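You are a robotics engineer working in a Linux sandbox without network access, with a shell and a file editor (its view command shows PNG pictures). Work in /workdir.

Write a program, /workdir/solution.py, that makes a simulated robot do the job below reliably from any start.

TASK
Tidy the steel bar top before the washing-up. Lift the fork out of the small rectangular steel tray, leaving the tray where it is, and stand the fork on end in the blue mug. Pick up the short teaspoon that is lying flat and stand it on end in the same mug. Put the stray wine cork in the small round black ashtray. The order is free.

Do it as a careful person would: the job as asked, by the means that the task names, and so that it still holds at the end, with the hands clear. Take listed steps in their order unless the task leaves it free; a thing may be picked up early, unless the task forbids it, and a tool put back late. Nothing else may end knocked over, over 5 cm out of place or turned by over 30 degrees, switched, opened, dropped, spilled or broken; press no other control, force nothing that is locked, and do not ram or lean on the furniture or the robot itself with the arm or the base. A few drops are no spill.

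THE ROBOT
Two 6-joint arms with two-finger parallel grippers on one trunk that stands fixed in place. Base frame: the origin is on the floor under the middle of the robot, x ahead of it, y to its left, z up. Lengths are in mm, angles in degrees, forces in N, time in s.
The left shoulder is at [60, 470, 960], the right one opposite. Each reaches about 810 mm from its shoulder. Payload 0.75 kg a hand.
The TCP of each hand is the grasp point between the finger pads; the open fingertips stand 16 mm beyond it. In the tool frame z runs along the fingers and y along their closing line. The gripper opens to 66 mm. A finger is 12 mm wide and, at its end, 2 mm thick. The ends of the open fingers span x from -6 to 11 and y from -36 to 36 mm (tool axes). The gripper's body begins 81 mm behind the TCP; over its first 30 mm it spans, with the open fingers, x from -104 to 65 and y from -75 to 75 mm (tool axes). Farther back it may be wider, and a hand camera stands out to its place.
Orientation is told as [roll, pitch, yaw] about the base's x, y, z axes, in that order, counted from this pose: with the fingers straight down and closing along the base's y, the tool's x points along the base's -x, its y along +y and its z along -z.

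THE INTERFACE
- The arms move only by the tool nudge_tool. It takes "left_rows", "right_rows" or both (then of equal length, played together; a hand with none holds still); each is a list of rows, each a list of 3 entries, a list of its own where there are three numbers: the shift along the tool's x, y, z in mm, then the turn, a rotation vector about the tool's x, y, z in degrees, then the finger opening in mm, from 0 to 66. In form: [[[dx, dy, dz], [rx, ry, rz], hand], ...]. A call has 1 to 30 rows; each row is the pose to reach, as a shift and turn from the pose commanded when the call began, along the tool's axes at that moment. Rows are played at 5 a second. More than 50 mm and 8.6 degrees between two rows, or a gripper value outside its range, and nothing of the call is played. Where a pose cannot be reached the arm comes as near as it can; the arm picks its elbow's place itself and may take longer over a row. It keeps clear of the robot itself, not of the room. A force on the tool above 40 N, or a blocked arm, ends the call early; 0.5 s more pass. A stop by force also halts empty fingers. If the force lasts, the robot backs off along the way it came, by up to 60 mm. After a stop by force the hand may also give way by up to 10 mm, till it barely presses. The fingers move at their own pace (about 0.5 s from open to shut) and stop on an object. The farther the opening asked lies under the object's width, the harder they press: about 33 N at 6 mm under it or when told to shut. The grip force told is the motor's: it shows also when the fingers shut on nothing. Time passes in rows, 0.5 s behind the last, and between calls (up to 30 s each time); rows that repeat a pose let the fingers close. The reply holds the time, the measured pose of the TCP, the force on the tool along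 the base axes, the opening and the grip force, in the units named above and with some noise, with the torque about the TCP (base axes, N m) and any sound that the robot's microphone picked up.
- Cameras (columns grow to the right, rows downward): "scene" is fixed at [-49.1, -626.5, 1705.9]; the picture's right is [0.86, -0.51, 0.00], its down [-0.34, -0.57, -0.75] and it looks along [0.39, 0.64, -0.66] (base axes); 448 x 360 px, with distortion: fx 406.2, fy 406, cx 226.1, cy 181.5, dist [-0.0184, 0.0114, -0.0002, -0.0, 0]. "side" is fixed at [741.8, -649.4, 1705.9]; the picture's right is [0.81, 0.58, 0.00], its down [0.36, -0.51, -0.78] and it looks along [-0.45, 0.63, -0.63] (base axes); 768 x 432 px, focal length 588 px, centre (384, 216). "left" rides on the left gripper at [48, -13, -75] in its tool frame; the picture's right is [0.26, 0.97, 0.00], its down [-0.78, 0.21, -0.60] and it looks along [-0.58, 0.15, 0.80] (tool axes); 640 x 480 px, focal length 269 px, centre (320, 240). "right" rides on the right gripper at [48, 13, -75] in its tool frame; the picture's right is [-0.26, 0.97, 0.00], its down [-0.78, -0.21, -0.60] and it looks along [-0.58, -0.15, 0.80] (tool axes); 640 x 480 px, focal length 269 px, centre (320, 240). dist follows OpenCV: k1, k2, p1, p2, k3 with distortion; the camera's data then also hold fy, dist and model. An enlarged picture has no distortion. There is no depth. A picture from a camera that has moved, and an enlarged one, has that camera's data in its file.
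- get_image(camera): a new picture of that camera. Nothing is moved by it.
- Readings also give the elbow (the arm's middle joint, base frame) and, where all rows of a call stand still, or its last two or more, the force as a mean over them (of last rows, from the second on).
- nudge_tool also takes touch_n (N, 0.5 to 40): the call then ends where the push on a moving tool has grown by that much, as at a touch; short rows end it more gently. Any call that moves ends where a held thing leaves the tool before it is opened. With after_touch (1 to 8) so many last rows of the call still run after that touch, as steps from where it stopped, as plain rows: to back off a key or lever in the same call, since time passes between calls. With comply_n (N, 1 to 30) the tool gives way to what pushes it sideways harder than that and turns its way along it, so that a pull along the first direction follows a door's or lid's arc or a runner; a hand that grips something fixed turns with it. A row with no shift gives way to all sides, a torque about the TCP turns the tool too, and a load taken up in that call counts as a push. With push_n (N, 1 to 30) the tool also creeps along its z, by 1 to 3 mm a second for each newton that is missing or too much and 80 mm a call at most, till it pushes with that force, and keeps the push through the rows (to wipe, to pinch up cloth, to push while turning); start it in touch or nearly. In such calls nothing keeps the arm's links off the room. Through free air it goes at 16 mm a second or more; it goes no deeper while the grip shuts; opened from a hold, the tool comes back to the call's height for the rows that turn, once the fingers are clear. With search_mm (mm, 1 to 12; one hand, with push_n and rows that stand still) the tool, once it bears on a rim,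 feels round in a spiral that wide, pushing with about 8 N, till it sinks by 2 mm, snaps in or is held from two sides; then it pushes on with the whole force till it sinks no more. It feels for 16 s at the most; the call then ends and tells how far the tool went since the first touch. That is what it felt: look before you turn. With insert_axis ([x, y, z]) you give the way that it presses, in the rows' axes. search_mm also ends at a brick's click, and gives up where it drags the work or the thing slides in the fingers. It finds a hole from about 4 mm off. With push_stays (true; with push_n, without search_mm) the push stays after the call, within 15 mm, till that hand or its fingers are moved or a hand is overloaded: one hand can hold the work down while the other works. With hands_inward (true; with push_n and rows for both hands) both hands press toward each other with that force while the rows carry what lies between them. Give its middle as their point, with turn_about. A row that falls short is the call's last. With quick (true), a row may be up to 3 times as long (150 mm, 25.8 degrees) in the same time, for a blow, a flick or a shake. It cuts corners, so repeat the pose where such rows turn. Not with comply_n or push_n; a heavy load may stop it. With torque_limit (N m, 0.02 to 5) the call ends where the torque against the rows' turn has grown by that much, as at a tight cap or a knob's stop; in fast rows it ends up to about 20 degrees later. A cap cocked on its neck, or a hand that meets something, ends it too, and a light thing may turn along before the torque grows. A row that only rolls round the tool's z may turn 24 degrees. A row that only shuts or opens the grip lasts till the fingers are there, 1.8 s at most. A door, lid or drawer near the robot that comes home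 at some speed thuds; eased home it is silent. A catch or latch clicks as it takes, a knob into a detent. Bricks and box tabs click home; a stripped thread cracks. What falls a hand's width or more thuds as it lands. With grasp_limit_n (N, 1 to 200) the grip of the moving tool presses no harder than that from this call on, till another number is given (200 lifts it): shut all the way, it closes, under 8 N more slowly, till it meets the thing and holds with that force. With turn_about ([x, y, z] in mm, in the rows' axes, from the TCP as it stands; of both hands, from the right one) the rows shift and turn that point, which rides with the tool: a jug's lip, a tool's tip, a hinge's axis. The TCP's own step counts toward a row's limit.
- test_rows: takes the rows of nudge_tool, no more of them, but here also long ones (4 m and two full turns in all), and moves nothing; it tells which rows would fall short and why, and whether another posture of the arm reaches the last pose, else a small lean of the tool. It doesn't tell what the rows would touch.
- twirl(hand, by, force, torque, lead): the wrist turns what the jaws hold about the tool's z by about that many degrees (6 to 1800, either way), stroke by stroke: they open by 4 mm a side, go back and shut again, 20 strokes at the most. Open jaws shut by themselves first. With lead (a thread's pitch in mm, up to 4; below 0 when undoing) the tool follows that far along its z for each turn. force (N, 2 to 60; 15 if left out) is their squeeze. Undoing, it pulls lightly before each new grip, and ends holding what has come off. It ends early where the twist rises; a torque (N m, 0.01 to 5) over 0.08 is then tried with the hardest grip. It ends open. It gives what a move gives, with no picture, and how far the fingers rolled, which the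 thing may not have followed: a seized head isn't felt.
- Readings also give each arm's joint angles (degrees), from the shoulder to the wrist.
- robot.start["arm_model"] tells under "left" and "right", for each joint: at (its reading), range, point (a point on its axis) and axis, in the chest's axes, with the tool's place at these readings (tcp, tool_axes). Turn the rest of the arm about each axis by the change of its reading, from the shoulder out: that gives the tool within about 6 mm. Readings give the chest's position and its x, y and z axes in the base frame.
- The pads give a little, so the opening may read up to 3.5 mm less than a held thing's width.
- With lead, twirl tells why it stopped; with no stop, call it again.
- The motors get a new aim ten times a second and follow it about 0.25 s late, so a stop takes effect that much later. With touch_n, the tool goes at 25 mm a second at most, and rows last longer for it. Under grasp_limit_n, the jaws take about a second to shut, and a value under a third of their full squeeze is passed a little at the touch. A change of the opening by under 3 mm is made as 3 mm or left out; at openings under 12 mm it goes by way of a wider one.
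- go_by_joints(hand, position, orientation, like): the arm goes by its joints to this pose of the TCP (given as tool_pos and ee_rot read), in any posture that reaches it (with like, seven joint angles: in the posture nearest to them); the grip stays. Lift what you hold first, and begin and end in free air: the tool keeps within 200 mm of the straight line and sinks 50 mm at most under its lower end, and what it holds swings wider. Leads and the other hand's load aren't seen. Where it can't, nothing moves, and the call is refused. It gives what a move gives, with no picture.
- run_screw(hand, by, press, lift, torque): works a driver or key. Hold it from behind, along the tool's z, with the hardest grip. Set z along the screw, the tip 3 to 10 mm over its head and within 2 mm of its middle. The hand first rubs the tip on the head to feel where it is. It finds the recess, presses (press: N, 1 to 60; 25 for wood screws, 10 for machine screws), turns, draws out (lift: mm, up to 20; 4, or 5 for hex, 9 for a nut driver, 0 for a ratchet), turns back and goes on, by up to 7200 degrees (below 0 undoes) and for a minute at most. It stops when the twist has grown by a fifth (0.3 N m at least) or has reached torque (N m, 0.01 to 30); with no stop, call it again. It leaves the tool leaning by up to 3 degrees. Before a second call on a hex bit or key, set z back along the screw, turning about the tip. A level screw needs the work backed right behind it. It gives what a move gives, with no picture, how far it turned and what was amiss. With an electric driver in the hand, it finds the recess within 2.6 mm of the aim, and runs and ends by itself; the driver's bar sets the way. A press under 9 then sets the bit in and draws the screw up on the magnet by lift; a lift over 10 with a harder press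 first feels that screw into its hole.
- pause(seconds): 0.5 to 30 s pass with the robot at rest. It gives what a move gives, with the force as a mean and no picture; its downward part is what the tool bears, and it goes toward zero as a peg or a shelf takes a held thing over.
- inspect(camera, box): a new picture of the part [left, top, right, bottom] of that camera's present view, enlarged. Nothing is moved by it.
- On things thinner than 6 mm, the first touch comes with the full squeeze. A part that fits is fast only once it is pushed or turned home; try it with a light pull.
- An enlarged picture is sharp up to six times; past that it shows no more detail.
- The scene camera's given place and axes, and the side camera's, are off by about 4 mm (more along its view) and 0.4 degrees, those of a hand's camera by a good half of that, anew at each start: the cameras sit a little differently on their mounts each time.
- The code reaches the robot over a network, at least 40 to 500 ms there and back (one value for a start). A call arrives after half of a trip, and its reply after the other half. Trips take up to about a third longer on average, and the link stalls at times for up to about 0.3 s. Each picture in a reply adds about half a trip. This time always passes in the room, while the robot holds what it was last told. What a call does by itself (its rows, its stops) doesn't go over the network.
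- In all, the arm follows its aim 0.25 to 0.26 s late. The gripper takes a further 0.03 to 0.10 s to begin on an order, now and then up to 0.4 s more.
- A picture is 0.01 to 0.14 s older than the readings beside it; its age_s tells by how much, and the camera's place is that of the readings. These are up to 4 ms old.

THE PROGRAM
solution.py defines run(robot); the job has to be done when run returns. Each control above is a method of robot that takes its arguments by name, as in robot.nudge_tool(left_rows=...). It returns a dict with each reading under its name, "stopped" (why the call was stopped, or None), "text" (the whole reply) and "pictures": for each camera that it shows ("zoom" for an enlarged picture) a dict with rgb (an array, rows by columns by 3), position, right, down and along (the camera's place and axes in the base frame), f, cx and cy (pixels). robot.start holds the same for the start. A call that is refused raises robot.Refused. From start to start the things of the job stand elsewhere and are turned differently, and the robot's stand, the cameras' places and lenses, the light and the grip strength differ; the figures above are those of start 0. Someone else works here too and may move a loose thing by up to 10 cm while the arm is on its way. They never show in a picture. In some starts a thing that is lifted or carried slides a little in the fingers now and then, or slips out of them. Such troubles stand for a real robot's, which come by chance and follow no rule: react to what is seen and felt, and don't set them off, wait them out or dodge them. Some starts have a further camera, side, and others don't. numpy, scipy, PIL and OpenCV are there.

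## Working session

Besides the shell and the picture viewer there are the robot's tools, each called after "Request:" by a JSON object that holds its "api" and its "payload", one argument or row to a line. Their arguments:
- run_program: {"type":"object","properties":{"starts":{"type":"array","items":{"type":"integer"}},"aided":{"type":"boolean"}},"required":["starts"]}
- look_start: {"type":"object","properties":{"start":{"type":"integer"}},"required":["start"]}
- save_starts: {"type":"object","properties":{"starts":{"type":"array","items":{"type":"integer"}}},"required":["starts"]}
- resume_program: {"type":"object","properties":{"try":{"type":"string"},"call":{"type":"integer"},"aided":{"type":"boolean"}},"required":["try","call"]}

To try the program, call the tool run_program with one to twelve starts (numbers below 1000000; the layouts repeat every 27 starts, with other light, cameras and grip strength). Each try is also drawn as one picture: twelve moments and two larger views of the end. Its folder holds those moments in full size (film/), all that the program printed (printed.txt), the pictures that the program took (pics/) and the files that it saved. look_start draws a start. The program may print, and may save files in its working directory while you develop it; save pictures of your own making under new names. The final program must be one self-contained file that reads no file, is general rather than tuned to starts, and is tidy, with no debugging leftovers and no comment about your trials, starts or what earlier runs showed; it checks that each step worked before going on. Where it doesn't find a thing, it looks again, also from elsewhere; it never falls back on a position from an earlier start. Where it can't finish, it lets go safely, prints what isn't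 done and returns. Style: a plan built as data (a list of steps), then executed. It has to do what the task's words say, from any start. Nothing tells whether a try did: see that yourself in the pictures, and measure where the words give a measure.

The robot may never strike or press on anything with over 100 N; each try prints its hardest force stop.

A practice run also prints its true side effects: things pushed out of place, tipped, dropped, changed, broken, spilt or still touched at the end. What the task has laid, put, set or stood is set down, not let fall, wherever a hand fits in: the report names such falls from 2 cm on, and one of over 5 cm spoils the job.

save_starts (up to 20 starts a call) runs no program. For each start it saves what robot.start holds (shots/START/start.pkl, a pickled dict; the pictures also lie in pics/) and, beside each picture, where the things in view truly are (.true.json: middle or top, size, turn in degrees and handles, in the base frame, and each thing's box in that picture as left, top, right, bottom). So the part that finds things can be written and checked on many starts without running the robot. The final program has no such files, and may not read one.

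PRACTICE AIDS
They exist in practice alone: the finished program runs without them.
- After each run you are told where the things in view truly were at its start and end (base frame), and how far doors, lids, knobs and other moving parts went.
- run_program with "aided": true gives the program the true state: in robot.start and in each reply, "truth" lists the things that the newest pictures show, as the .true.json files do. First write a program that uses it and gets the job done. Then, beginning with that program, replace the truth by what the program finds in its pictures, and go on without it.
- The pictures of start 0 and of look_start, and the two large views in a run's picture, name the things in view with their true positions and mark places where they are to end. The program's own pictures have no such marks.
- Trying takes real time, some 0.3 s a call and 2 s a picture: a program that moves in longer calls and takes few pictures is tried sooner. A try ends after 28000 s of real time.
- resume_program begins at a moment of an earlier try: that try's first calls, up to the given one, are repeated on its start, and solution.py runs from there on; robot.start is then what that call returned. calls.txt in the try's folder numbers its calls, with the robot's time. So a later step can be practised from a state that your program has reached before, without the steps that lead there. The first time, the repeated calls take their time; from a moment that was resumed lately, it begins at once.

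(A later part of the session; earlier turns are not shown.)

Request:
{"api": "run_program", "payload": {
  "starts": [52,53,54,55,56,57,58,59,60,61,63,64]
}}

```text
start 52: the program ran to its end; ended at 274 s after 151 calls; force stops 0; side effects: none; picture: runs/017_start52/film.png
truly, at the start (base frame, mm): fork middle [470.0, -230.0, 935.0], turned 178.0 degrees; mug middle [587.0, -60.0, 968.0], turned 0.0 degrees; teaspoon middle [381.0, -29.0, 928.0], turned -171.0 degrees; wine cork middle [478.0, 215.0, 931.0], turned -108.0 degrees; ashtray middle [379.0, 216.0, 934.0], turned -58.0 degrees; white beer tap middle [520.0, 535.0, 1275.0], turned to -0.0 degrees (shut 0.0, open 50.0); dark beer tap middle [520.0, 335.0, 1275.0], turned to 0.0 degrees (shut 0.0, open 50.0); amber beer tap middle [520.0, 690.0, 1275.0], turned to 0.0 degrees (shut 0.0, open 50.0); cherry beer tap middle [520.0, 225.0, 1275.0], turned to -0.0 degrees (shut 0.0, open 50.0); sleeve of plastic cups middle [575.0, 250.0, 1020.0], turned 0.0 degrees; sausage tray middle [470.0, -230.0, 932.0], turned 145.0 degrees; sink spout middle [652.0, -602.0, 1035.0], turned to -26.0 degrees (shut -42.0, open 42.0); spray bottle trigger middle [675.0, 313.0, 1113.0], turned to -0.0 degrees (shut 0.0, open 20.0); blonde beer tap middle [520.0, 840.0, 1275.0], turned to -0.0 degrees (shut 0.0, open 50.0)
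truly, at the end (base frame, mm): fork middle [595.0, -52.0, 1007.0], turned -163.0 degrees; mug middle [587.0, -60.0, 968.0], turned 0.0 degrees; teaspoon middle [598.0, -57.0, 993.0], turned 146.0 degrees; wine cork middle [376.0, 213.0, 939.0], turned -55.0 degrees; ashtray middle [376.0, 213.0, 934.0], turned -58.0 degrees; white beer tap middle [520.0, 535.0, 1275.0], turned to -0.0 degrees (shut 0.0, open 50.0); dark beer tap middle [520.0, 335.0, 1275.0], turned to 0.0 degrees (shut 0.0, open 50.0); amber beer tap middle [520.0, 690.0, 1275.0], turned to 0.0 degrees (shut 0.0, open 50.0); cherry beer tap middle [520.0, 225.0, 1275.0], turned to -0.0 degrees (shut 0.0, open 50.0); sausage tray middle [470.0, -237.0, 932.0], turned 144.0 degrees; sleeve of plastic cups middle [575.0, 250.0, 1020.0], turned 0.0 degrees; sink spout middle [652.0, -602.0, 1035.0], turned to -26.0 degrees (shut -42.0, open 42.0); blonde beer tap middle [520.0, 840.0, 1275.0], turned to -0.0 degrees (shut 0.0, open 50.0)
truly, parts that move: white beer tap turns from 0 (shut) to 50 (open) degrees: -0 at the start, -0 to -0 on the way, -0 at the end; dark beer tap turns from 0 (shut) to 50 (open) degrees: 0 at the start, 0 to 0 on the way, 0 at the end; amber beer tap turns from 0 (shut) to 50 (open) degrees: 0 at the start, 0 to 0 on the way, 0 at the end; cherry beer tap turns from 0 (shut) to 50 (open) degrees: -0 at the start, -0 to -0 on the way, -0 at the end; sink spout turns from -42 (shut) to 42 (open) degrees: -26 at the start, -26 to -26 on the way, -26 at the end; spray bottle trigger turns from 0 (shut) to 20 (open) degrees: -0 at the start, -0 to -0 on the way, -0 at the end; blonde beer tap turns from 0 (shut) to 50 (open) degrees: -0 at the start, -0 to -0 on the way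, -0 at the end

start 53: the program ran to its end; ended at 335 s after 190 calls; force stops 0; side effects: none; picture: runs/017_start53/film.png
truly, at the start (base frame, mm): fork middle [420.0, -130.0, 935.0], turned 178.0 degrees; mug middle [551.0, 58.0, 968.0], turned -178.0 degrees; teaspoon middle [370.0, 30.0, 927.0], turned -180.0 degrees; wine cork middle [452.0, 135.0, 931.0], turned -3.0 degrees; ashtray middle [334.0, 277.0, 934.0], turned -154.0 degrees; cherry beer tap middle [470.0, 325.0, 1275.0], turned to -0.0 degrees (shut 0.0, open 50.0); sink spout middle [602.0, -502.0, 1035.0], turned to -26.0 degrees (shut -42.0, open 42.0); dark beer tap middle [470.0, 435.0, 1275.0], turned to 0.0 degrees (shut 0.0, open 50.0); sleeve of plastic cups middle [525.0, 350.0, 1020.0], turned 0.0 degrees; sausage tray middle [420.0, -130.0, 932.0], turned 145.0 degrees; table bin middle [615.0, 205.0, 1005.0], turned 0.0 degrees; hot tap middle [679.0, -481.0, 967.0], turned to 0.0 degrees (shut 0.0, open 180.0); cold tap middle [679.0, -607.0, 967.0], turned to -0.0 degrees (shut 0.0, open 180.0)
truly, at the end (base frame, mm): fork middle [580.0, 86.0, 1017.0], turned -134.0 degrees; mug middle [551.0, 58.0, 968.0], turned -177.0 degrees; teaspoon middle [592.0, 51.0, 992.0], turned 161.0 degrees; wine cork middle [338.0, 276.0, 939.0], turned -2.0 degrees; ashtray middle [335.0, 276.0, 934.0], turned -153.0 degrees; dark beer tap middle [470.0, 435.0, 1275.0], turned to 0.0 degrees (shut 0.0, open 50.0); cherry beer tap middle [470.0, 325.0, 1275.0], turned to -0.0 degrees (shut 0.0, open 50.0); sleeve of plastic cups middle [525.0, 350.0, 1020.0], turned 0.0 degrees; sink spout middle [602.0, -502.0, 1035.0], turned to -26.0 degrees (shut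 -42.0, open 42.0); spray bottle middle [635.0, 385.0, 1039.0], turned -70.0 degrees; hot tap middle [679.0, -481.0, 967.0], turned to 0.0 degrees (shut 0.0, open 180.0)
truly, parts that move: cherry beer tap turns from 0 (shut) to 50 (open) degrees: -0 at the start, -0 to -0 on the way, -0 at the end; sink spout turns from -42 (shut) to 42 (open) degrees: -26 at the start, -26 to -26 on the way, -26 at the end; dark beer tap turns from 0 (shut) to 50 (open) degrees: 0 at the start, 0 to 0 on the way, 0 at the end; hot tap turns from 0 (shut) to 180 (open) degrees: 0 at the start, 0 to 0 on the way, 0 at the end; cold tap turns from 0 (shut) to 180 (open) degrees: -0 at the start, -0 to -0 on the way, -0 at the end; white beer tap turns from 0 (shut) to 50 (open) degrees: -0 at the start, -0 to -0 on the way, -0 at the end; spray bottle trigger turns from 0 (shut) to 20 (open) degrees: -0 at the start, -0 to -0 on the way, -0 at the end

start 54: the program ran to its end; ended at 308 s after 182 calls; force stops 0; side effects: none; picture: runs/017_start54/film.png
truly, at the start (base frame, mm): fork middle [420.0, -180.0, 935.0], turned 178.0 degrees; mug middle [621.0, -10.0, 968.0], turned 84.0 degrees; teaspoon middle [367.0, 0.0, 927.0], turned 172.0 degrees; wine cork middle [310.0, 82.0, 931.0], turned 46.0 degrees; ashtray middle [342.0, 320.0, 934.0], turned 47.0 degrees; cherry beer tap middle [470.0, 275.0, 1275.0], turned to -0.0 degrees (shut 0.0, open 50.0); dark beer tap middle [470.0, 385.0, 1275.0], turned to 0.0 degrees (shut 0.0, open 50.0); sleeve of plastic cups middle [525.0, 300.0, 1020.0], turned 0.0 degrees; sink spout middle [602.0, -552.0, 1035.0], turned to -26.0 degrees (shut -42.0, open 42.0); table bin middle [615.0, 155.0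, 1005.0], turned 0.0 degrees; sausage tray middle [420.0, -180.0, 932.0], turned 145.0 degrees; spray bottle middle [635.0, 335.0, 1039.0], turned -70.0 degrees; hot tap middle [679.0, -531.0, 967.0], turned to 0.0 degrees (shut 0.0, open 180.0); white beer tap middle [470.0, 585.0, 1275.0], turned to -0.0 degrees (shut 0.0, open 50.0)
truly, at the end (base frame, mm): fork middle [634.0, -6.0, 1007.0], turned -120.0 degrees; mug middle [621.0, -10.0, 968.0], turned 84.0 degrees; teaspoon middle [625.0, -2.0, 992.0], turned -121.0 degrees; wine cork middle [342.0, 327.0, 939.0], turned 74.0 degrees; ashtray middle [337.0, 322.0, 934.0], turned 48.0 degrees; dark beer tap middle [470.0, 385.0, 1275.0], turned to 0.0 degrees (shut 0.0, open 50.0); white beer tap middle [470.0, 585.0, 1275.0], turned to -0.0 degrees (shut 0.0, open 50.0); cherry beer tap middle [470.0, 275.0, 1275.0], turned to -0.0 degrees (shut 0.0, open 50.0); sleeve of plastic cups middle [525.0, 300.0, 1020.0], turned 0.0 degrees; sink spout middle [602.0, -552.0, 1035.0], turned to -26.0 degrees (shut -42.0, open 42.0); sausage tray middle [420.0, -180.0, 932.0], turned 145.0 degrees; spray bottle middle [635.0, 335.0, 1039.0], turned -70.0 degrees; hot tap middle [679.0, -531.0, 967.0], turned to 0.0 degrees (shut 0.0, open 180.0)
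truly, parts that move: cherry beer tap turns from 0 (shut) to 50 (open) degrees: -0 at the start, -0 to -0 on the way, -0 at the end; dark beer tap turns from 0 (shut) to 50 (open) degrees: 0 at the start, 0 to 0 on the way, 0 at the end; sink spout turns from -42 (shut) to 42 (open) degrees: -26 at the start, -26 to -26 on the way, -26 at the end; hot tap turns from 0 (shut) to 180 (open) degrees: 0 at the start, 0 to 0 on the way, 0 at the end; white beer tap turns from 0 (shut) to 50 (open) degrees: -0 at the start, -0 to -0 on the way, -0 at the end; spray bottle trigger turns from 0 (shut) to 20 (open) degrees: -0 at the start, -0 to -0 on the way, -0 at the end

start 55: the program ran to its end; ended at 416 s after 193 calls; force stops 0; side effects: none; picture: runs/017_start55/film.png
truly, at the start (base frame, mm): fork middle [520.0, -130.0, 935.0], turned 178.0 degrees; mug middle [635.0, 57.0, 968.0], turned 6.0 degrees; teaspoon middle [473.0, 60.0, 927.0], turned 14.0 degrees; wine cork middle [513.0, 135.0, 931.0], turned 87.0 degrees; ashtray middle [412.0, 231.0, 934.0], turned 125.0 degrees; dark beer tap middle [570.0, 435.0, 1275.0], turned to 0.0 degrees (shut 0.0, open 50.0); cherry beer tap middle [570.0, 325.0, 1275.0], turned to -0.0 degrees (shut 0.0, open 50.0); white beer tap middle [570.0, 635.0, 1275.0], turned to -0.0 degrees (shut 0.0, open 50.0); sleeve of plastic cups middle [625.0, 350.0, 1020.0], turned 0.0 degrees; sink spout middle [702.0, -502.0, 1035.0], turned to -26.0 degrees (shut -42.0, open 42.0); spray bottle trigger middle [725.0, 413.0, 1113.0], turned to -0.0 degrees (shut 0.0, open 20.0); amber beer tap middle [570.0, 790.0, 1275.0], turned to 0.0 degrees (shut 0.0, open 50.0)
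truly, at the end (base frame, mm): fork middle [643.0, 48.0, 1008.0], turned 157.0 degrees; mug middle [635.0, 57.0, 968.0], turned 6.0 degrees; teaspoon middle [634.0, 34.0, 993.0], turned 115.0 degrees; wine cork middle [408.0, 228.0, 939.0], turned 31.0 degrees; ashtray middle [412.0, 231.0, 934.0], turned 125.0 degrees; dark beer tap middle [570.0, 435.0, 1275.0], turned to 0.0 degrees (shut 0.0, open 50.0); cherry beer tap middle [570.0, 325.0, 1275.0], turned to -0.0 degrees (shut 0.0, open 50.0); white beer tap middle [570.0, 635.0, 1275.0], turned to -0.0 degrees (shut 0.0, open 50.0); sleeve of plastic cups middle [625.0, 350.0, 1020.0], turned 0.0 degrees; amber beer tap middle [570.0, 790.0, 1275.0], turned to 0.0 degrees (shut 0.0, open 50.0); sink spout middle [702.0, -502.0, 1035.0], turned to -26.0 degrees (shut -42.0, open 42.0); spray bottle trigger middle [725.0, 413.0, 1113.0], turned to -0.0 degrees (shut 0.0, open 20.0)
truly, parts that move: dark beer tap turns from 0 (shut) to 50 (open) degrees: 0 at the start, 0 to 0 on the way, 0 at the end; cherry beer tap turns from 0 (shut) to 50 (open) degrees: -0 at the start, -0 to -0 on the way, -0 at the end; white beer tap turns from 0 (shut) to 50 (open) degrees: -0 at the start, -0 to -0 on the way, -0 at the end; sink spout turns from -42 (shut) to 42 (open) degrees: -26 at the start, -26 to -26 on the way, -26 at the end; spray bottle trigger turns from 0 (shut) to 20 (open) degrees: -0 at the start, -0 to -0 on the way, -0 at the end; amber beer tap turns from 0 (shut) to 50 (open) degrees: 0 at the start, 0 to 0 on the way, 0 at the end; hot tap turns from 0 (shut) to 180 (open) degrees: 0 at the start, 0 to 0 on the way, 0 at the end

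start 56: the program ran to its end; ended at 247 s after 150 calls; force stops 0; side effects: none; picture: runs/017_start56/film.png
truly, at the start (base frame, mm): fork middle [420.0, -230.0, 935.0], turned 178.0 degrees; mug middle [537.0, -60.0, 968.0], turned 0.0 degrees; teaspoon middle [396.0, -75.0, 927.0], turned 5.0 degrees; wine cork middle [326.0, -11.0, 931.0], turned -156.0 degrees; ashtray middle [435.0, 129.0, 934.0], turned 60.0 degrees; white beer tap middle [470.0, 535.0, 1275.0], turned to -0.0 degrees (shut 0.0, open 50.0); dark beer tap middle [470.0, 335.0, 1275.0], turned to 0.0 degrees (shut 0.0, open 50.0); amber beer tap middle [470.0, 690.0, 1275.0], turned to 0.0 degrees (shut 0.0, open 50.0); sausage tray middle [420.0, -230.0, 932.0], turned 145.0 degrees; cherry beer tap middle [470.0, 225.0, 1275.0], turned to -0.0 degrees (shut 0.0, open 50.0); sleeve of plastic cups middle [525.0, 250.0, 1020.0], turned 0.0 degrees; spray bottle middle [635.0, 285.0, 1039.0], turned -70.0 degrees
truly, at the end (base frame, mm): fork middle [524.0, -34.0, 1007.0], turned -103.0 degrees; mug middle [537.0, -60.0, 968.0], turned 0.0 degrees; teaspoon middle [535.0, -38.0, 993.0], turned -131.0 degrees; wine cork middle [433.0, 127.0, 939.0], turned -152.0 degrees; ashtray middle [435.0, 129.0, 934.0], turned 60.0 degrees; white beer tap middle [470.0, 535.0, 1275.0], turned to -0.0 degrees (shut 0.0, open 50.0); dark beer tap middle [470.0, 335.0, 1275.0], turned to 0.0 degrees (shut 0.0, open 50.0); amber beer tap middle [470.0, 690.0, 1275.0], turned to 0.0 degrees (shut 0.0, open 50.0); cherry beer tap middle [470.0, 225.0, 1275.0], turned to -0.0 degrees (shut 0.0, open 50.0); sleeve of plastic cups middle [525.0, 250.0, 1020.0], turned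 0.0 degrees; sink spout middle [602.0, -602.0, 1035.0], turned to -26.0 degrees (shut -42.0, open 42.0); sausage tray middle [420.0, -230.0, 932.0], turned 145.0 degrees; spray bottle middle [635.0, 285.0, 1039.0], turned -70.0 degrees
truly, parts that move: white beer tap turns from 0 (shut) to 50 (open) degrees: -0 at the start, -0 to -0 on the way, -0 at the end; dark beer tap turns from 0 (shut) to 50 (open) degrees: 0 at the start, 0 to 0 on the way, 0 at the end; amber beer tap turns from 0 (shut) to 50 (open) degrees: 0 at the start, 0 to 0 on the way, 0 at the end; cherry beer tap turns from 0 (shut) to 50 (open) degrees: -0 at the start, -0 to -0 on the way, -0 at the end; spray bottle trigger turns from 0 (shut) to 20 (open) degrees: -0 at the start, -0 to -0 on the way, -0 at the end; sink spout turns from -42 (shut) to 42 (open) degrees: -26 at the start, -26 to -26 on the way, -26 at the end; hot tap turns from 0 (shut) to 180 (open) degrees: 0 at the start, 0 to 0 on the way, 0 at the end

start 57: the program ran to its end; ended at 252 s after 149 calls; force stops 0; side effects: none; picture: runs/017_start57/film.png
truly, at the start (base frame, mm): fork middle [470.0, -180.0, 935.0], turned 178.0 degrees; mug middle [570.0, -1.0, 968.0], turned -9.0 degrees; teaspoon middle [383.0, -16.0, 928.0], turned -165.0 degrees; wine cork middle [345.0, 116.0, 931.0], turned 94.0 degrees; ashtray middle [399.0, 328.0, 934.0], turned 53.0 degrees; cherry beer tap middle [520.0, 275.0, 1275.0], turned to -0.0 degrees (shut 0.0, open 50.0); dark beer tap middle [520.0, 385.0, 1275.0], turned to 0.0 degrees (shut 0.0, open 50.0); sink spout middle [652.0, -552.0, 1035.0], turned to -26.0 degrees (shut -42.0, open 42.0); sleeve of plastic cups middle [575.0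, 300.0, 1020.0], turned 0.0 degrees; sausage tray middle [470.0, -180.0, 932.0], turned 145.0 degrees
truly, at the end (base frame, mm): fork middle [577.0, 13.0, 1008.0], turned -162.0 degrees; mug middle [570.0, -1.0, 968.0], turned -9.0 degrees; teaspoon middle [578.0, 8.0, 992.0], turned 180.0 degrees; wine cork middle [400.0, 326.0, 939.0], turned 117.0 degrees; ashtray middle [399.0, 328.0, 934.0], turned 53.0 degrees; dark beer tap middle [520.0, 385.0, 1275.0], turned to 0.0 degrees (shut 0.0, open 50.0); white beer tap middle [520.0, 585.0, 1275.0], turned to -0.0 degrees (shut 0.0, open 50.0); cherry beer tap middle [520.0, 275.0, 1275.0], turned to -0.0 degrees (shut 0.0, open 50.0); amber beer tap middle [520.0, 740.0, 1275.0], turned to 0.0 degrees (shut 0.0, open 50.0); sleeve of plastic cups middle [575.0, 300.0, 1020.0], turned 0.0 degrees; sink spout middle [652.0, -552.0, 1035.0], turned to -26.0 degrees (shut -42.0, open 42.0); sausage tray middle [471.0, -178.0, 932.0], turned 145.0 degrees
truly, parts that move: cherry beer tap turns from 0 (shut) to 50 (open) degrees: -0 at the start, -0 to -0 on the way, -0 at the end; dark beer tap turns from 0 (shut) to 50 (open) degrees: 0 at the start, 0 to 0 on the way, 0 at the end; sink spout turns from -42 (shut) to 42 (open) degrees: -26 at the start, -26 to -26 on the way, -26 at the end; white beer tap turns from 0 (shut) to 50 (open) degrees: -0 at the start, -0 to -0 on the way, -0 at the end; amber beer tap turns from 0 (shut) to 50 (open) degrees: 0 at the start, 0 to 0 on the way, 0 at the end; hot tap turns from 0 (shut) to 180 (open) degrees: 0 at the start, 0 to 0 on the way, 0 at the end; spray bottle trigger turns from 0 (shut) to 20 (open) degrees: -0 at the start, -0 to -0 on the way, -0 at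 the end

start 58: the program ran to its end; ended at 345 s after 161 calls; force stops 0; side effects: none; picture: runs/017_start58/film.png
truly, at the start (base frame, mm): fork middle [420.0, -230.0, 935.0], turned 178.0 degrees; mug middle [537.0, -60.0, 968.0], turned 0.0 degrees; teaspoon middle [381.0, -33.0, 927.0], turned -36.0 degrees; wine cork middle [483.0, 122.0, 931.0], turned 155.0 degrees; ashtray middle [318.0, 191.0, 934.0], turned -102.0 degrees; white beer tap middle [470.0, 535.0, 1275.0], turned to -0.0 degrees (shut 0.0, open 50.0); dark beer tap middle [470.0, 335.0, 1275.0], turned to 0.0 degrees (shut 0.0, open 50.0); amber beer tap middle [470.0, 690.0, 1275.0], turned to 0.0 degrees (shut 0.0, open 50.0); cherry beer tap middle [470.0, 225.0, 1275.0], turned to -0.0 degrees (shut 0.0, open 50.0); sleeve of plastic cups middle [525.0, 250.0, 1020.0], turned 0.0 degrees; sink spout middle [602.0, -602.0, 1035.0], turned to -26.0 degrees (shut -42.0, open 42.0); sausage tray middle [420.0, -230.0, 932.0], turned 145.0 degrees; spray bottle trigger middle [625.0, 313.0, 1113.0], turned to -0.0 degrees (shut 0.0, open 20.0); spray bottle middle [635.0, 285.0, 1039.0], turned -70.0 degrees; blonde beer tap middle [470.0, 840.0, 1275.0], turned to -0.0 degrees (shut 0.0, open 50.0); hot tap middle [679.0, -581.0, 967.0], turned to 0.0 degrees (shut 0.0, open 180.0)
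truly, at the end (base frame, mm): fork middle [529.0, -36.0, 1007.0], turned -114.0 degrees; mug middle [537.0, -60.0, 968.0], turned 0.0 degrees; teaspoon middle [537.0, -63.0, 987.0], turned 112.0 degrees; wine cork middle [315.0, 188.0, 939.0], turned -132.0 degrees; ashtray middle [318.0, 189.0, 934.0], turned -102.0 degrees; white beer tap middle [470.0, 535.0, 1275.0], turned to -0.0 degrees (shut 0.0, open 50.0); dark beer tap middle [470.0, 335.0, 1275.0], turned to 0.0 degrees (shut 0.0, open 50.0); amber beer tap middle [470.0, 690.0, 1275.0], turned to 0.0 degrees (shut 0.0, open 50.0); cherry beer tap middle [470.0, 225.0, 1275.0], turned to -0.0 degrees (shut 0.0, open 50.0); sleeve of plastic cups middle [525.0, 250.0, 1020.0], turned 0.0 degrees; sink spout middle [602.0, -602.0, 1035.0], turned to -26.0 degrees (shut -42.0, open 42.0); sausage tray middle [420.0, -230.0, 932.0], turned 145.0 degrees; blonde beer tap middle [470.0, 840.0, 1275.0], turned to -0.0 degrees (shut 0.0, open 50.0); spray bottle middle [635.0, 285.0, 1039.0], turned -70.0 degrees
truly, parts that move: white beer tap turns from 0 (shut) to 50 (open) degrees: -0 at the start, -0 to -0 on the way, -0 at the end; dark beer tap turns from 0 (shut) to 50 (open) degrees: 0 at the start, 0 to 0 on the way, 0 at the end; amber beer tap turns from 0 (shut) to 50 (open) degrees: 0 at the start, 0 to 0 on the way, 0 at the end; cherry beer tap turns from 0 (shut) to 50 (open) degrees: -0 at the start, -0 to -0 on the way, -0 at the end; sink spout turns from -42 (shut) to 42 (open) degrees: -26 at the start, -26 to -26 on the way, -26 at the end; spray bottle trigger turns from 0 (shut) to 20 (open) degrees: -0 at the start, -0 to -0 on the way, -0 at the end; blonde beer tap turns from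 0 (shut) to 50 (open) degrees: -0 at the start, -0 to -0 on the way, -0 at the end; hot tap turns from 0 (shut) to 180 (open) degrees: 0 at the start, 0 to 0 on the way, 0 at the end

start 59: the program ran to its end; ended at 336 s after 189 calls; force stops 0; side effects: none; picture: runs/017_start59/film.png
truly, at the start (base frame, mm): fork middle [420.0, -230.0, 935.0], turned 178.0 degrees; mug middle [650.0, -60.0, 968.0], turned 79.0 degrees; teaspoon middle [355.0, -19.0, 927.0], turned -41.0 degrees; wine cork middle [462.0, 45.0, 931.0], turned 122.0 degrees; ashtray middle [312.0, 200.0, 934.0], turned -120.0 degrees; white beer tap middle [470.0, 535.0, 1275.0], turned to -0.0 degrees (shut 0.0, open 50.0); dark beer tap middle [470.0, 335.0, 1275.0], turned to 0.0 degrees (shut 0.0, open 50.0); amber beer tap middle [470.0, 690.0, 1275.0], turned to 0.0 degrees (shut 0.0, open 50.0); cherry beer tap middle [470.0, 225.0, 1275.0], turned to -0.0 degrees (shut 0.0, open 50.0); sleeve of plastic cups middle [525.0, 250.0, 1020.0], turned 0.0 degrees; sink spout middle [602.0, -602.0, 1035.0], turned to -26.0 degrees (shut -42.0, open 42.0); sausage tray middle [420.0, -230.0, 932.0], turned 145.0 degrees; spray bottle trigger middle [625.0, 313.0, 1113.0], turned to -0.0 degrees (shut 0.0, open 20.0); spray bottle middle [635.0, 285.0, 1039.0], turned -70.0 degrees; hot tap middle [679.0, -581.0, 967.0], turned to 0.0 degrees (shut 0.0, open 180.0)
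truly, at the end (base frame, mm): fork middle [665.0, -57.0, 1008.0], turned -139.0 degrees; mug middle [651.0, -60.0, 968.0], turned 79.0 degrees; teaspoon middle [671.0, -61.0, 993.0], turned -178.0 degrees; wine cork middle [315.0, 199.0, 939.0], turned -3.0 degrees; ashtray middle [312.0, 200.0, 934.0], turned -120.0 degrees; white beer tap middle [470.0, 535.0, 1275.0], turned to -0.0 degrees (shut 0.0, open 50.0); dark beer tap middle [470.0, 335.0, 1275.0], turned to 0.0 degrees (shut 0.0, open 50.0); amber beer tap middle [470.0, 690.0, 1275.0], turned to 0.0 degrees (shut 0.0, open 50.0); cherry beer tap middle [470.0, 225.0, 1275.0], turned to -0.0 degrees (shut 0.0, open 50.0); sleeve of plastic cups middle [525.0, 250.0, 1020.0], turned 0.0 degrees; sink spout middle [602.0, -602.0, 1035.0], turned to -26.0 degrees (shut -42.0, open 42.0); sausage tray middle [420.0, -228.0, 932.0], turned 145.0 degrees; spray bottle middle [635.0, 285.0, 1039.0], turned -70.0 degrees
truly, parts that move: white beer tap turns from 0 (shut) to 50 (open) degrees: -0 at the start, -0 to -0 on the way, -0 at the end; dark beer tap turns from 0 (shut) to 50 (open) degrees: 0 at the start, 0 to 0 on the way, 0 at the end; amber beer tap turns from 0 (shut) to 50 (open) degrees: 0 at the start, 0 to 0 on the way, 0 at the end; cherry beer tap turns from 0 (shut) to 50 (open) degrees: -0 at the start, -0 to -0 on the way, -0 at the end; sink spout turns from -42 (shut) to 42 (open) degrees: -26 at the start, -26 to -26 on the way, -26 at the end; spray bottle trigger turns from 0 (shut) to 20 (open) degrees: -0 at the start, -0 to -0 on the way, -0 at the end; hot tap turns from 0 (shut) to 180 (open) degrees: 0 at the start, 0 to 0 on the way, 0 at the end
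Setback: the right arm stopped: stopped in row 9 (right hand): the held thing left the tool; the commanded pose is now the measured one

start 60: the program ran to its end; ended at 300 s after 147 calls; force stops 0; side effects: none; picture: runs/017_start60/film.png
truly, at the start (base frame, mm): fork middle [470.0, -280.0, 935.0], turned 178.0 degrees; mug middle [667.0, -172.0, 968.0], turned -105.0 degrees; teaspoon middle [447.0, -75.0, 927.0], turned -90.0 degrees; wine cork middle [367.0, -12.0, 931.0], turned 90.0 degrees; ashtray middle [393.0, 151.0, 934.0], turned 152.0 degrees; white beer tap middle [520.0, 485.0, 1275.0], turned to -0.0 degrees (shut 0.0, open 50.0); amber beer tap middle [520.0, 640.0, 1275.0], turned to 0.0 degrees (shut 0.0, open 50.0); dark beer tap middle [520.0, 285.0, 1275.0], turned to 0.0 degrees (shut 0.0, open 50.0); sausage tray middle [470.0, -280.0, 932.0], turned 145.0 degrees; cherry beer tap middle [520.0, 175.0, 1275.0], turned to -0.0 degrees (shut 0.0, open 50.0); sleeve of plastic cups middle [575.0, 200.0, 1020.0], turned 0.0 degrees; blonde beer tap middle [520.0, 790.0, 1275.0], turned to -0.0 degrees (shut 0.0, open 50.0); spray bottle trigger middle [675.0, 263.0, 1113.0], turned to -0.0 degrees (shut 0.0, open 20.0)
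truly, at the end (base frame, mm): fork middle [699.0, -165.0, 1010.0], turned 180.0 degrees; mug middle [668.0, -172.0, 968.0], turned -105.0 degrees; teaspoon middle [689.0, -140.0, 991.0], turned -160.0 degrees; wine cork middle [389.0, 155.0, 939.0], turned 46.0 degrees; ashtray middle [390.0, 154.0, 934.0], turned 152.0 degrees; white beer tap middle [520.0, 485.0, 1275.0], turned to -0.0 degrees (shut 0.0, open 50.0); amber beer tap middle [520.0, 640.0, 1275.0], turned to 0.0 degrees (shut 0.0, open 50.0); dark beer tap middle [520.0, 285.0, 1275.0], turned to 0.0 degrees (shut 0.0, open 50.0); sausage tray middle [471.0, -282.0, 932.0], turned 145.0 degrees; cherry beer tap middle [520.0, 175.0, 1275.0], turned to -0.0 degrees (shut 0.0, open 50.0); blonde beer tap middle [520.0, 790.0, 1275.0], turned to -0.0 degrees (shut 0.0, open 50.0); sleeve of plastic cups middle [575.0, 200.0, 1020.0], turned 0.0 degrees; sink spout middle [652.0, -652.0, 1035.0], turned to -26.0 degrees (shut -42.0, open 42.0); spray bottle trigger middle [675.0, 263.0, 1113.0], turned to -0.0 degrees (shut 0.0, open 20.0)
truly, parts that move: white beer tap turns from 0 (shut) to 50 (open) degrees: -0 at the start, -0 to -0 on the way, -0 at the end; amber beer tap turns from 0 (shut) to 50 (open) degrees: 0 at the start, 0 to 0 on the way, 0 at the end; dark beer tap turns from 0 (shut) to 50 (open) degrees: 0 at the start, 0 to 0 on the way, 0 at the end; cherry beer tap turns from 0 (shut) to 50 (open) degrees: -0 at the start, -0 to -0 on the way, -0 at the end; blonde beer tap turns from 0 (shut) to 50 (open) degrees: -0 at the start, -0 to -0 on the way, -0 at the end; spray bottle trigger turns from 0 (shut) to 20 (open) degrees: -0 at the start, -0 to -0 on the way, -0 at the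 end; sink spout turns from -42 (shut) to 42 (open) degrees: -26 at the start, -26 to -26 on the way, -26 at the end

start 61: the program ran to its end; ended at 289 s after 174 calls; force stops 0; side effects: none; picture: runs/017_start61/film.png
truly, at the start (base frame, mm): fork middle [470.0, -130.0, 935.0], turned 178.0 degrees; mug middle [587.0, 40.0, 968.0], turned 0.0 degrees; teaspoon middle [444.0, 33.0, 927.0], turned -1.0 degrees; wine cork middle [517.0, 172.0, 931.0], turned -61.0 degrees; ashtray middle [367.0, 380.0, 934.0], turned 166.0 degrees; cherry beer tap middle [520.0, 325.0, 1275.0], turned to -0.0 degrees (shut 0.0, open 50.0); dark beer tap middle [520.0, 435.0, 1275.0], turned to 0.0 degrees (shut 0.0, open 50.0); sleeve of plastic cups middle [575.0, 350.0, 1020.0], turned 0.0 degrees; sink spout middle [652.0, -502.0, 1035.0], turned to -26.0 degrees (shut -42.0, open 42.0); sausage tray middle [470.0, -130.0, 932.0], turned 145.0 degrees
truly, at the end (base frame, mm): fork middle [582.0, 47.0, 1024.0], turned 31.0 degrees; mug middle [587.0, 40.0, 968.0], turned 0.0 degrees; teaspoon middle [587.0, 27.0, 990.0], turned 143.0 degrees; wine cork middle [367.0, 381.0, 939.0], turned -136.0 degrees; ashtray middle [367.0, 379.0, 934.0], turned 166.0 degrees; dark beer tap middle [520.0, 435.0, 1275.0], turned to 0.0 degrees (shut 0.0, open 50.0); cherry beer tap middle [520.0, 325.0, 1275.0], turned to -0.0 degrees (shut 0.0, open 50.0); sleeve of plastic cups middle [575.0, 350.0, 1020.0], turned 0.0 degrees; sink spout middle [652.0, -502.0, 1035.0], turned to -26.0 degrees (shut -42.0, open 42.0); spray bottle middle [685.0, 385.0, 1039.0], turned -70.0 degrees
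truly, parts that move: cherry beer tap turns from 0 (shut) to 50 (open) degrees: -0 at the start, -0 to -0 on the way, -0 at the end; dark beer tap turns from 0 (shut) to 50 (open) degrees: 0 at the start, 0 to 0 on the way, 0 at the end; sink spout turns from -42 (shut) to 42 (open) degrees: -26 at the start, -26 to -26 on the way, -26 at the end; spray bottle trigger turns from 0 (shut) to 20 (open) degrees: -0 at the start, -0 to -0 on the way, -0 at the end; hot tap turns from 0 (shut) to 180 (open) degrees: 0 at the start, 0 to 0 on the way, 0 at the end; white beer tap turns from 0 (shut) to 50 (open) degrees: -0 at the start, -0 to -0 on the way, -0 at the end; amber beer tap turns from 0 (shut) to 50 (open) degrees: 0 at the start, 0 to 0 on the way, 0 at the end

start 63: the program ran to its end; ended at 258 s after 147 calls; force stops 0; side effects: none; picture: runs/017_start63/film.png
truly, at the start (base frame, mm): fork middle [470.0, -280.0, 935.0], turned 178.0 degrees; mug middle [704.0, -138.0, 968.0], turned -51.0 degrees; teaspoon middle [404.0, -117.0, 927.0], turned 8.0 degrees; wine cork middle [427.0, 17.0, 931.0], turned 163.0 degrees; ashtray middle [367.0, 194.0, 934.0], turned 96.0 degrees; white beer tap middle [520.0, 485.0, 1275.0], turned to -0.0 degrees (shut 0.0, open 50.0); amber beer tap middle [520.0, 640.0, 1275.0], turned to 0.0 degrees (shut 0.0, open 50.0); dark beer tap middle [520.0, 285.0, 1275.0], turned to 0.0 degrees (shut 0.0, open 50.0); sausage tray middle [470.0, -280.0, 932.0], turned 145.0 degrees; cherry beer tap middle [520.0, 175.0, 1275.0], turned to -0.0 degrees (shut 0.0, open 50.0); sleeve of plastic cups middle [575.0, 200.0, 1020.0], turned 0.0 degrees; spray bottle trigger middle [675.0, 263.0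, 1113.0], turned to -0.0 degrees (shut 0.0, open 20.0)
truly, at the end (base frame, mm): fork middle [706.0, -109.0, 1011.0], turned -131.0 degrees; mug middle [704.0, -138.0, 968.0], turned -51.0 degrees; teaspoon middle [710.0, -108.0, 991.0], turned -120.0 degrees; wine cork middle [368.0, 203.0, 948.0], turned -88.0 degrees; ashtray middle [367.0, 194.0, 934.0], turned 96.0 degrees; white beer tap middle [520.0, 485.0, 1275.0], turned to -0.0 degrees (shut 0.0, open 50.0); amber beer tap middle [520.0, 640.0, 1275.0], turned to 0.0 degrees (shut 0.0, open 50.0); dark beer tap middle [520.0, 285.0, 1275.0], turned to 0.0 degrees (shut 0.0, open 50.0); sausage tray middle [471.0, -274.0, 932.0], turned 146.0 degrees; cherry beer tap middle [520.0, 175.0, 1275.0], turned to -0.0 degrees (shut 0.0, open 50.0); sleeve of plastic cups middle [575.0, 200.0, 1020.0], turned 0.0 degrees; sink spout middle [652.0, -652.0, 1035.0], turned to -26.0 degrees (shut -42.0, open 42.0); spray bottle trigger middle [675.0, 263.0, 1113.0], turned to -0.0 degrees (shut 0.0, open 20.0)
truly, parts that move: white beer tap turns from 0 (shut) to 50 (open) degrees: -0 at the start, -0 to -0 on the way, -0 at the end; amber beer tap turns from 0 (shut) to 50 (open) degrees: 0 at the start, 0 to 0 on the way, 0 at the end; dark beer tap turns from 0 (shut) to 50 (open) degrees: 0 at the start, 0 to 0 on the way, 0 at the end; cherry beer tap turns from 0 (shut) to 50 (open) degrees: -0 at the start, -0 to -0 on the way, -0 at the end; spray bottle trigger turns from 0 (shut) to 20 (open) degrees: -0 at the start, -0 to -0 on the way, -0 at the end; sink spout turns from -42 (shut) to 42 (open) degrees: -26 at the start, -26 to -26 on the way, -26 at the end

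start 64: the program ran to its end; ended at 481 s after 259 calls; force stops 0; side effects: none; picture: runs/017_start64/film.png
truly, at the start (base frame, mm): fork middle [470.0, -180.0, 935.0], turned 178.0 degrees; mug middle [587.0, -10.0, 968.0], turned 0.0 degrees; teaspoon middle [425.0, -3.0, 927.0], turned 166.0 degrees; wine cork middle [364.0, 140.0, 931.0], turned -104.0 degrees; ashtray middle [486.0, 199.0, 934.0], turned 70.0 degrees; cherry beer tap middle [520.0, 275.0, 1275.0], turned to -0.0 degrees (shut 0.0, open 50.0); dark beer tap middle [520.0, 385.0, 1275.0], turned to 0.0 degrees (shut 0.0, open 50.0); sleeve of plastic cups middle [575.0, 300.0, 1020.0], turned 0.0 degrees; sink spout middle [652.0, -552.0, 1035.0], turned to -26.0 degrees (shut -42.0, open 42.0); sausage tray middle [470.0, -180.0, 932.0], turned 145.0 degrees; table bin middle [665.0, 155.0, 1005.0], turned 0.0 degrees; spray bottle trigger middle [675.0, 363.0, 1113.0], turned to -0.0 degrees (shut 0.0, open 20.0)
truly, at the end (base frame, mm): fork middle [594.0, 1.0, 1008.0], turned -162.0 degrees; mug middle [587.0, -10.0, 968.0], turned 0.0 degrees; teaspoon middle [596.0, -13.0, 993.0], turned 147.0 degrees; wine cork middle [483.0, 196.0, 939.0], turned -63.0 degrees; ashtray middle [482.0, 198.0, 934.0], turned 71.0 degrees; dark beer tap middle [520.0, 385.0, 1275.0], turned to 0.0 degrees (shut 0.0, open 50.0); cherry beer tap middle [520.0, 275.0, 1275.0], turned to -0.0 degrees (shut 0.0, open 50.0); sleeve of plastic cups middle [575.0, 300.0, 1020.0], turned 0.0 degrees; sink spout middle [652.0, -552.0, 1035.0], turned to -26.0 degrees (shut -42.0, open 42.0); sausage tray middle [472.0, -173.0, 932.0], turned 146.0 degrees
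truly, parts that move: cherry beer tap turns from 0 (shut) to 50 (open) degrees: -0 at the start, -0 to -0 on the way, -0 at the end; dark beer tap turns from 0 (shut) to 50 (open) degrees: 0 at the start, 0 to 0 on the way, 0 at the end; sink spout turns from -42 (shut) to 42 (open) degrees: -26 at the start, -26 to -26 on the way, -26 at the end; spray bottle trigger turns from 0 (shut) to 20 (open) degrees: -0 at the start, -0 to -0 on the way, -0 at the end; hot tap turns from 0 (shut) to 180 (open) degrees: 0 at the start, 0 to 0 on the way, 0 at the end
Setback: the left arm stopped: stopped in row 7 (left hand): the held thing left the tool; the commanded pose is now the measured one
Setback: the teaspoon is not seen under the hand
Setback: the fingers do not hold the teaspoon
```

```bash
cd /workdir; ls; ls runs | tail -30; ls runs/017_start63 runs/017_start63/pics runs/017_start63/film; cat runs/017_start63/printed.txt; wc -l solution.py
```

```text
__pycache__
all.py
ba.py
ba2.pkl
ba2.py
ba3.py
build.sh
data.py
dev.py
dry.py
exp1.py
exp2.py
fans.pkl
final_v1.py
fing.py
fits.pkl
geo.py
kin.py
lay.py
lib.py
loc.py
map1.npy
map1.py
map2.py
marks.pkl
mont.py
p1.py
p2.py
p3.py
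patch1.py
pics
rank.pkl
runs
setfans.py
shots
show.py
solution.py
src
src_v1
src_v2
src_v3
src_v4
start0
sv.py
t1.py
t10.py
t11.py
t12.py
t13.py
t14.py
t15.py
t16.py
t17.py
t18.py
t19.py
t2.py
t20.py
t21.py
t22.py
t23.py
t24.py
t25.py
t26.py
t27.py
t28.py
t29.py
t3.py
t30.py
t31.py
t32.py
t33.py
t34.py
t35.py
t36.py
t37.py
t38.py
t39.py
t4.py
t40.py
t41.py
t42.py
t43.py
t44.py
t45.py
t46.py
t47.py
t48.py
t49.py
t5.py
t50.py
t51.py
t6.py
t7.py
t8.py
t9.py
trk.pkl
tune.py
tune2.py
v
014_start34
014_start35
014_start40
015_start41
015_start42
015_start43
015_start44
015_start45
015_start46
015_start47
015_start48
015_start49
015_start50
015_start51
015_start62
016_start44
016_start50
016_start51
017_start52
017_start53
017_start54
017_start55
017_start56
017_start57
017_start58
017_start59
017_start60
017_start61
017_start63
017_start64
runs/017_start63:
calls.txt
film
film.png
pics
printed.txt
solution.py

runs/017_start63/film:
00_0s.png
01_19s.png
02_35s.png
03_73s.png
04_84s.png
05_104s.png
06_121s.png
07_146s.png
08_163s.png
09_194s.png
10_222s.png
11_258s.png

runs/017_start63/pics:
000_left.json
000_left.png
000_right.json
000_right.png
000_scene.json
000_scene.png
000_side.json
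000_side.png
001_zoom.json
001_zoom.png
002_zoom.json
002_zoom.png
003_zoom.json
003_zoom.png
004_zoom.json
004_zoom.png
005_left.json
005_left.png
007_right.json
007_right.png
008_zoom.json
008_zoom.png
009_zoom.json
009_zoom.png
010_zoom.json
010_zoom.png
012_zoom.json
012_zoom.png
016_right.json
016_right.png
018_right.json
018_right.png
022_left.json
022_left.png
025_left.json
025_left.png
028_zoom.json
028_zoom.png
029_zoom.json
029_zoom.png
030_zoom.json
030_zoom.png
031_zoom.json
031_zoom.png
034_left.json
034_left.png
035_zoom.json
035_zoom.png
036_zoom.json
036_zoom.png
039_left.json
039_left.png
040_zoom.json
040_zoom.png
041_zoom.json
041_zoom.png
054_left.json
054_left.png
055_zoom.json
055_zoom.png
056_zoom.json
056_zoom.png
067_left.json
067_left.png
068_zoom.json
068_zoom.png
069_zoom.json
069_zoom.png
075_left.json
075_left.png
076_zoom.json
076_zoom.png
077_zoom.json
077_zoom.png
083_right.json
083_right.png
084_zoom.json
084_zoom.png
085_zoom.json
085_zoom.png
087_right.json
087_right.png
088_zoom.json
088_zoom.png
089_zoom.json
089_zoom.png
104_right.json
104_right.png
105_zoom.json
105_zoom.png
106_zoom.json
106_zoom.png
115_right.json
115_right.png
116_zoom.json
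116_zoom.png
117_zoom.json
117_zoom.png
124_right.json
124_right.png
125_zoom.json
125_zoom.png
126_zoom.json
126_zoom.png
130_right.json
130_right.png
131_zoom.json
131_zoom.png
132_zoom.json
132_zoom.png
134_right.json
134_right.png
135_zoom.json
135_zoom.png
136_zoom.json
136_zoom.png
149_right.json
149_right.png
150_zoom.json
150_zoom.png
151_zoom.json
151_zoom.png
163_right.json
163_right.png
164_zoom.json
164_zoom.png
165_zoom.json
165_zoom.png
171_right.json
171_right.png
172_zoom.json
172_zoom.png
173_zoom.json
173_zoom.png
1580 solution.py
```

View /workdir/runs/017_start63/film.png

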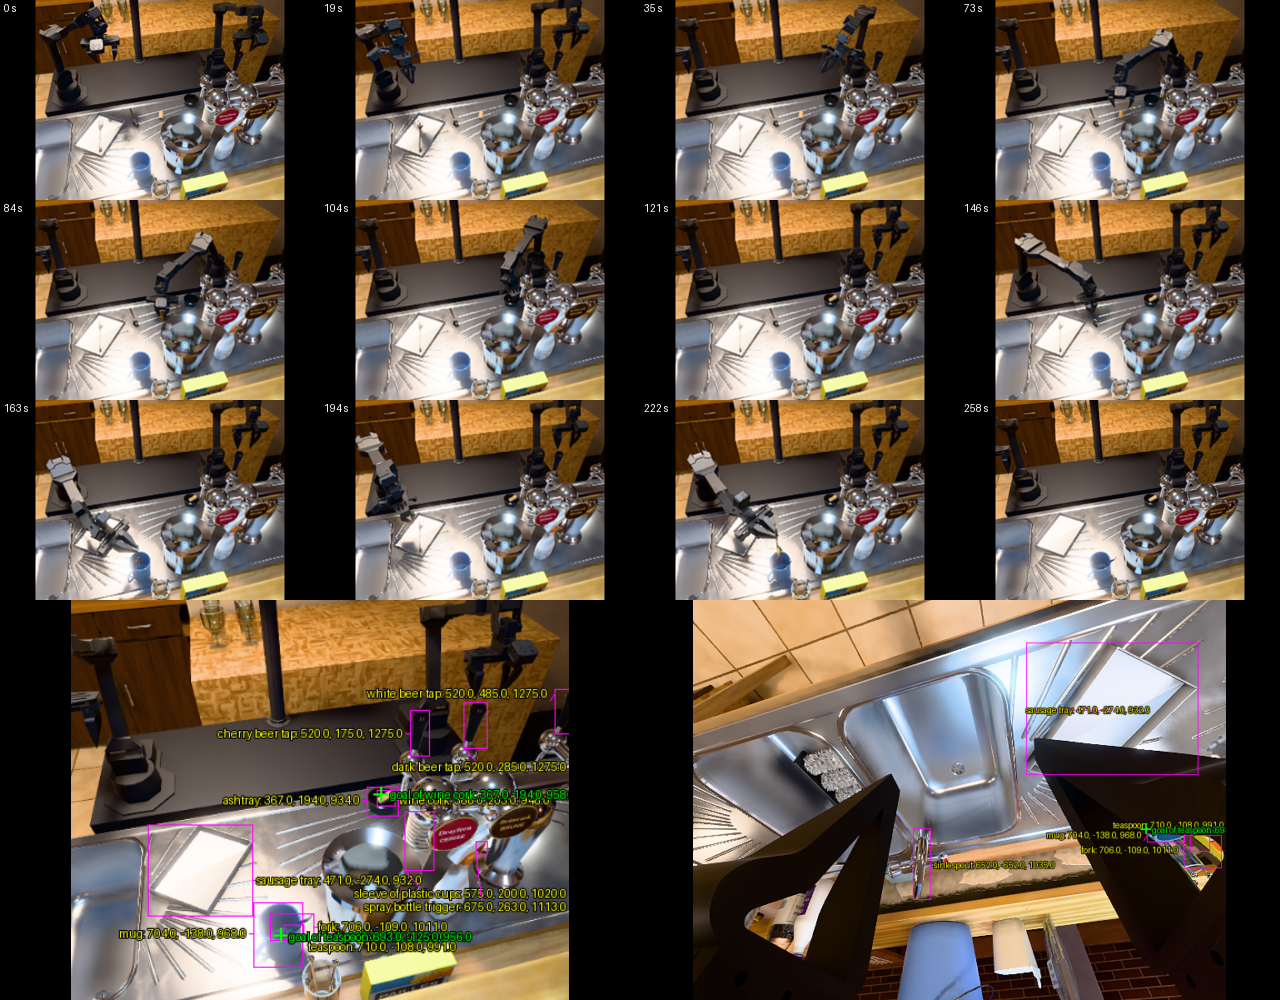

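```bash
cd /workdir; python3 - <<'E'
from PIL import Image
import glob
fs=['054_left','055_zoom','056_zoom','067_left','068_zoom','069_zoom','075_left','076_zoom','077_zoom']
W,H=480,360
im=Image.new('RGB',(W*3,H*3))
for i,f in enumerate(fs):
    a=Image.open(f'runs/017_start63/pics/{f}.png').convert('RGB'); a.thumbnail((W,H))
    im.paste(a,((i%3)*W,(i//3)*H))
im.save('v/c63.png')
E
sed -n 50,80p runs/017_start63/calls.txt | cut -c1-220
```

```text
50 101.8 s nudge_tool
51 102.9 s nudge_tool
52 103.9 s nudge_tool
53 105.0 s nudge_tool
54 105.1 s get_image
55 105.7 s inspect
56 105.9 s inspect
57 108.0 s nudge_tool
58 109.9 s nudge_tool
59 111.9 s nudge_tool
60 114.3 s nudge_tool
61 114.5 s get_image
62 115.1 s inspect
63 115.4 s inspect
64 121.3 s nudge_tool
65 125.6 s nudge_tool
66 129.7 s nudge_tool
67 129.8 s get_image
68 130.7 s inspect
69 130.9 s inspect
70 134.1 s nudge_tool
71 134.3 s get_image
72 134.9 s inspect
73 135.2 s inspect
74 137.2 s nudge_tool
75 139.1 s nudge_tool
76 140.1 s nudge_tool
77 141.2 s nudge_tool
78 142.2 s nudge_tool
79 143.3 s nudge_tool
80 144.4 s nudge_tool
```

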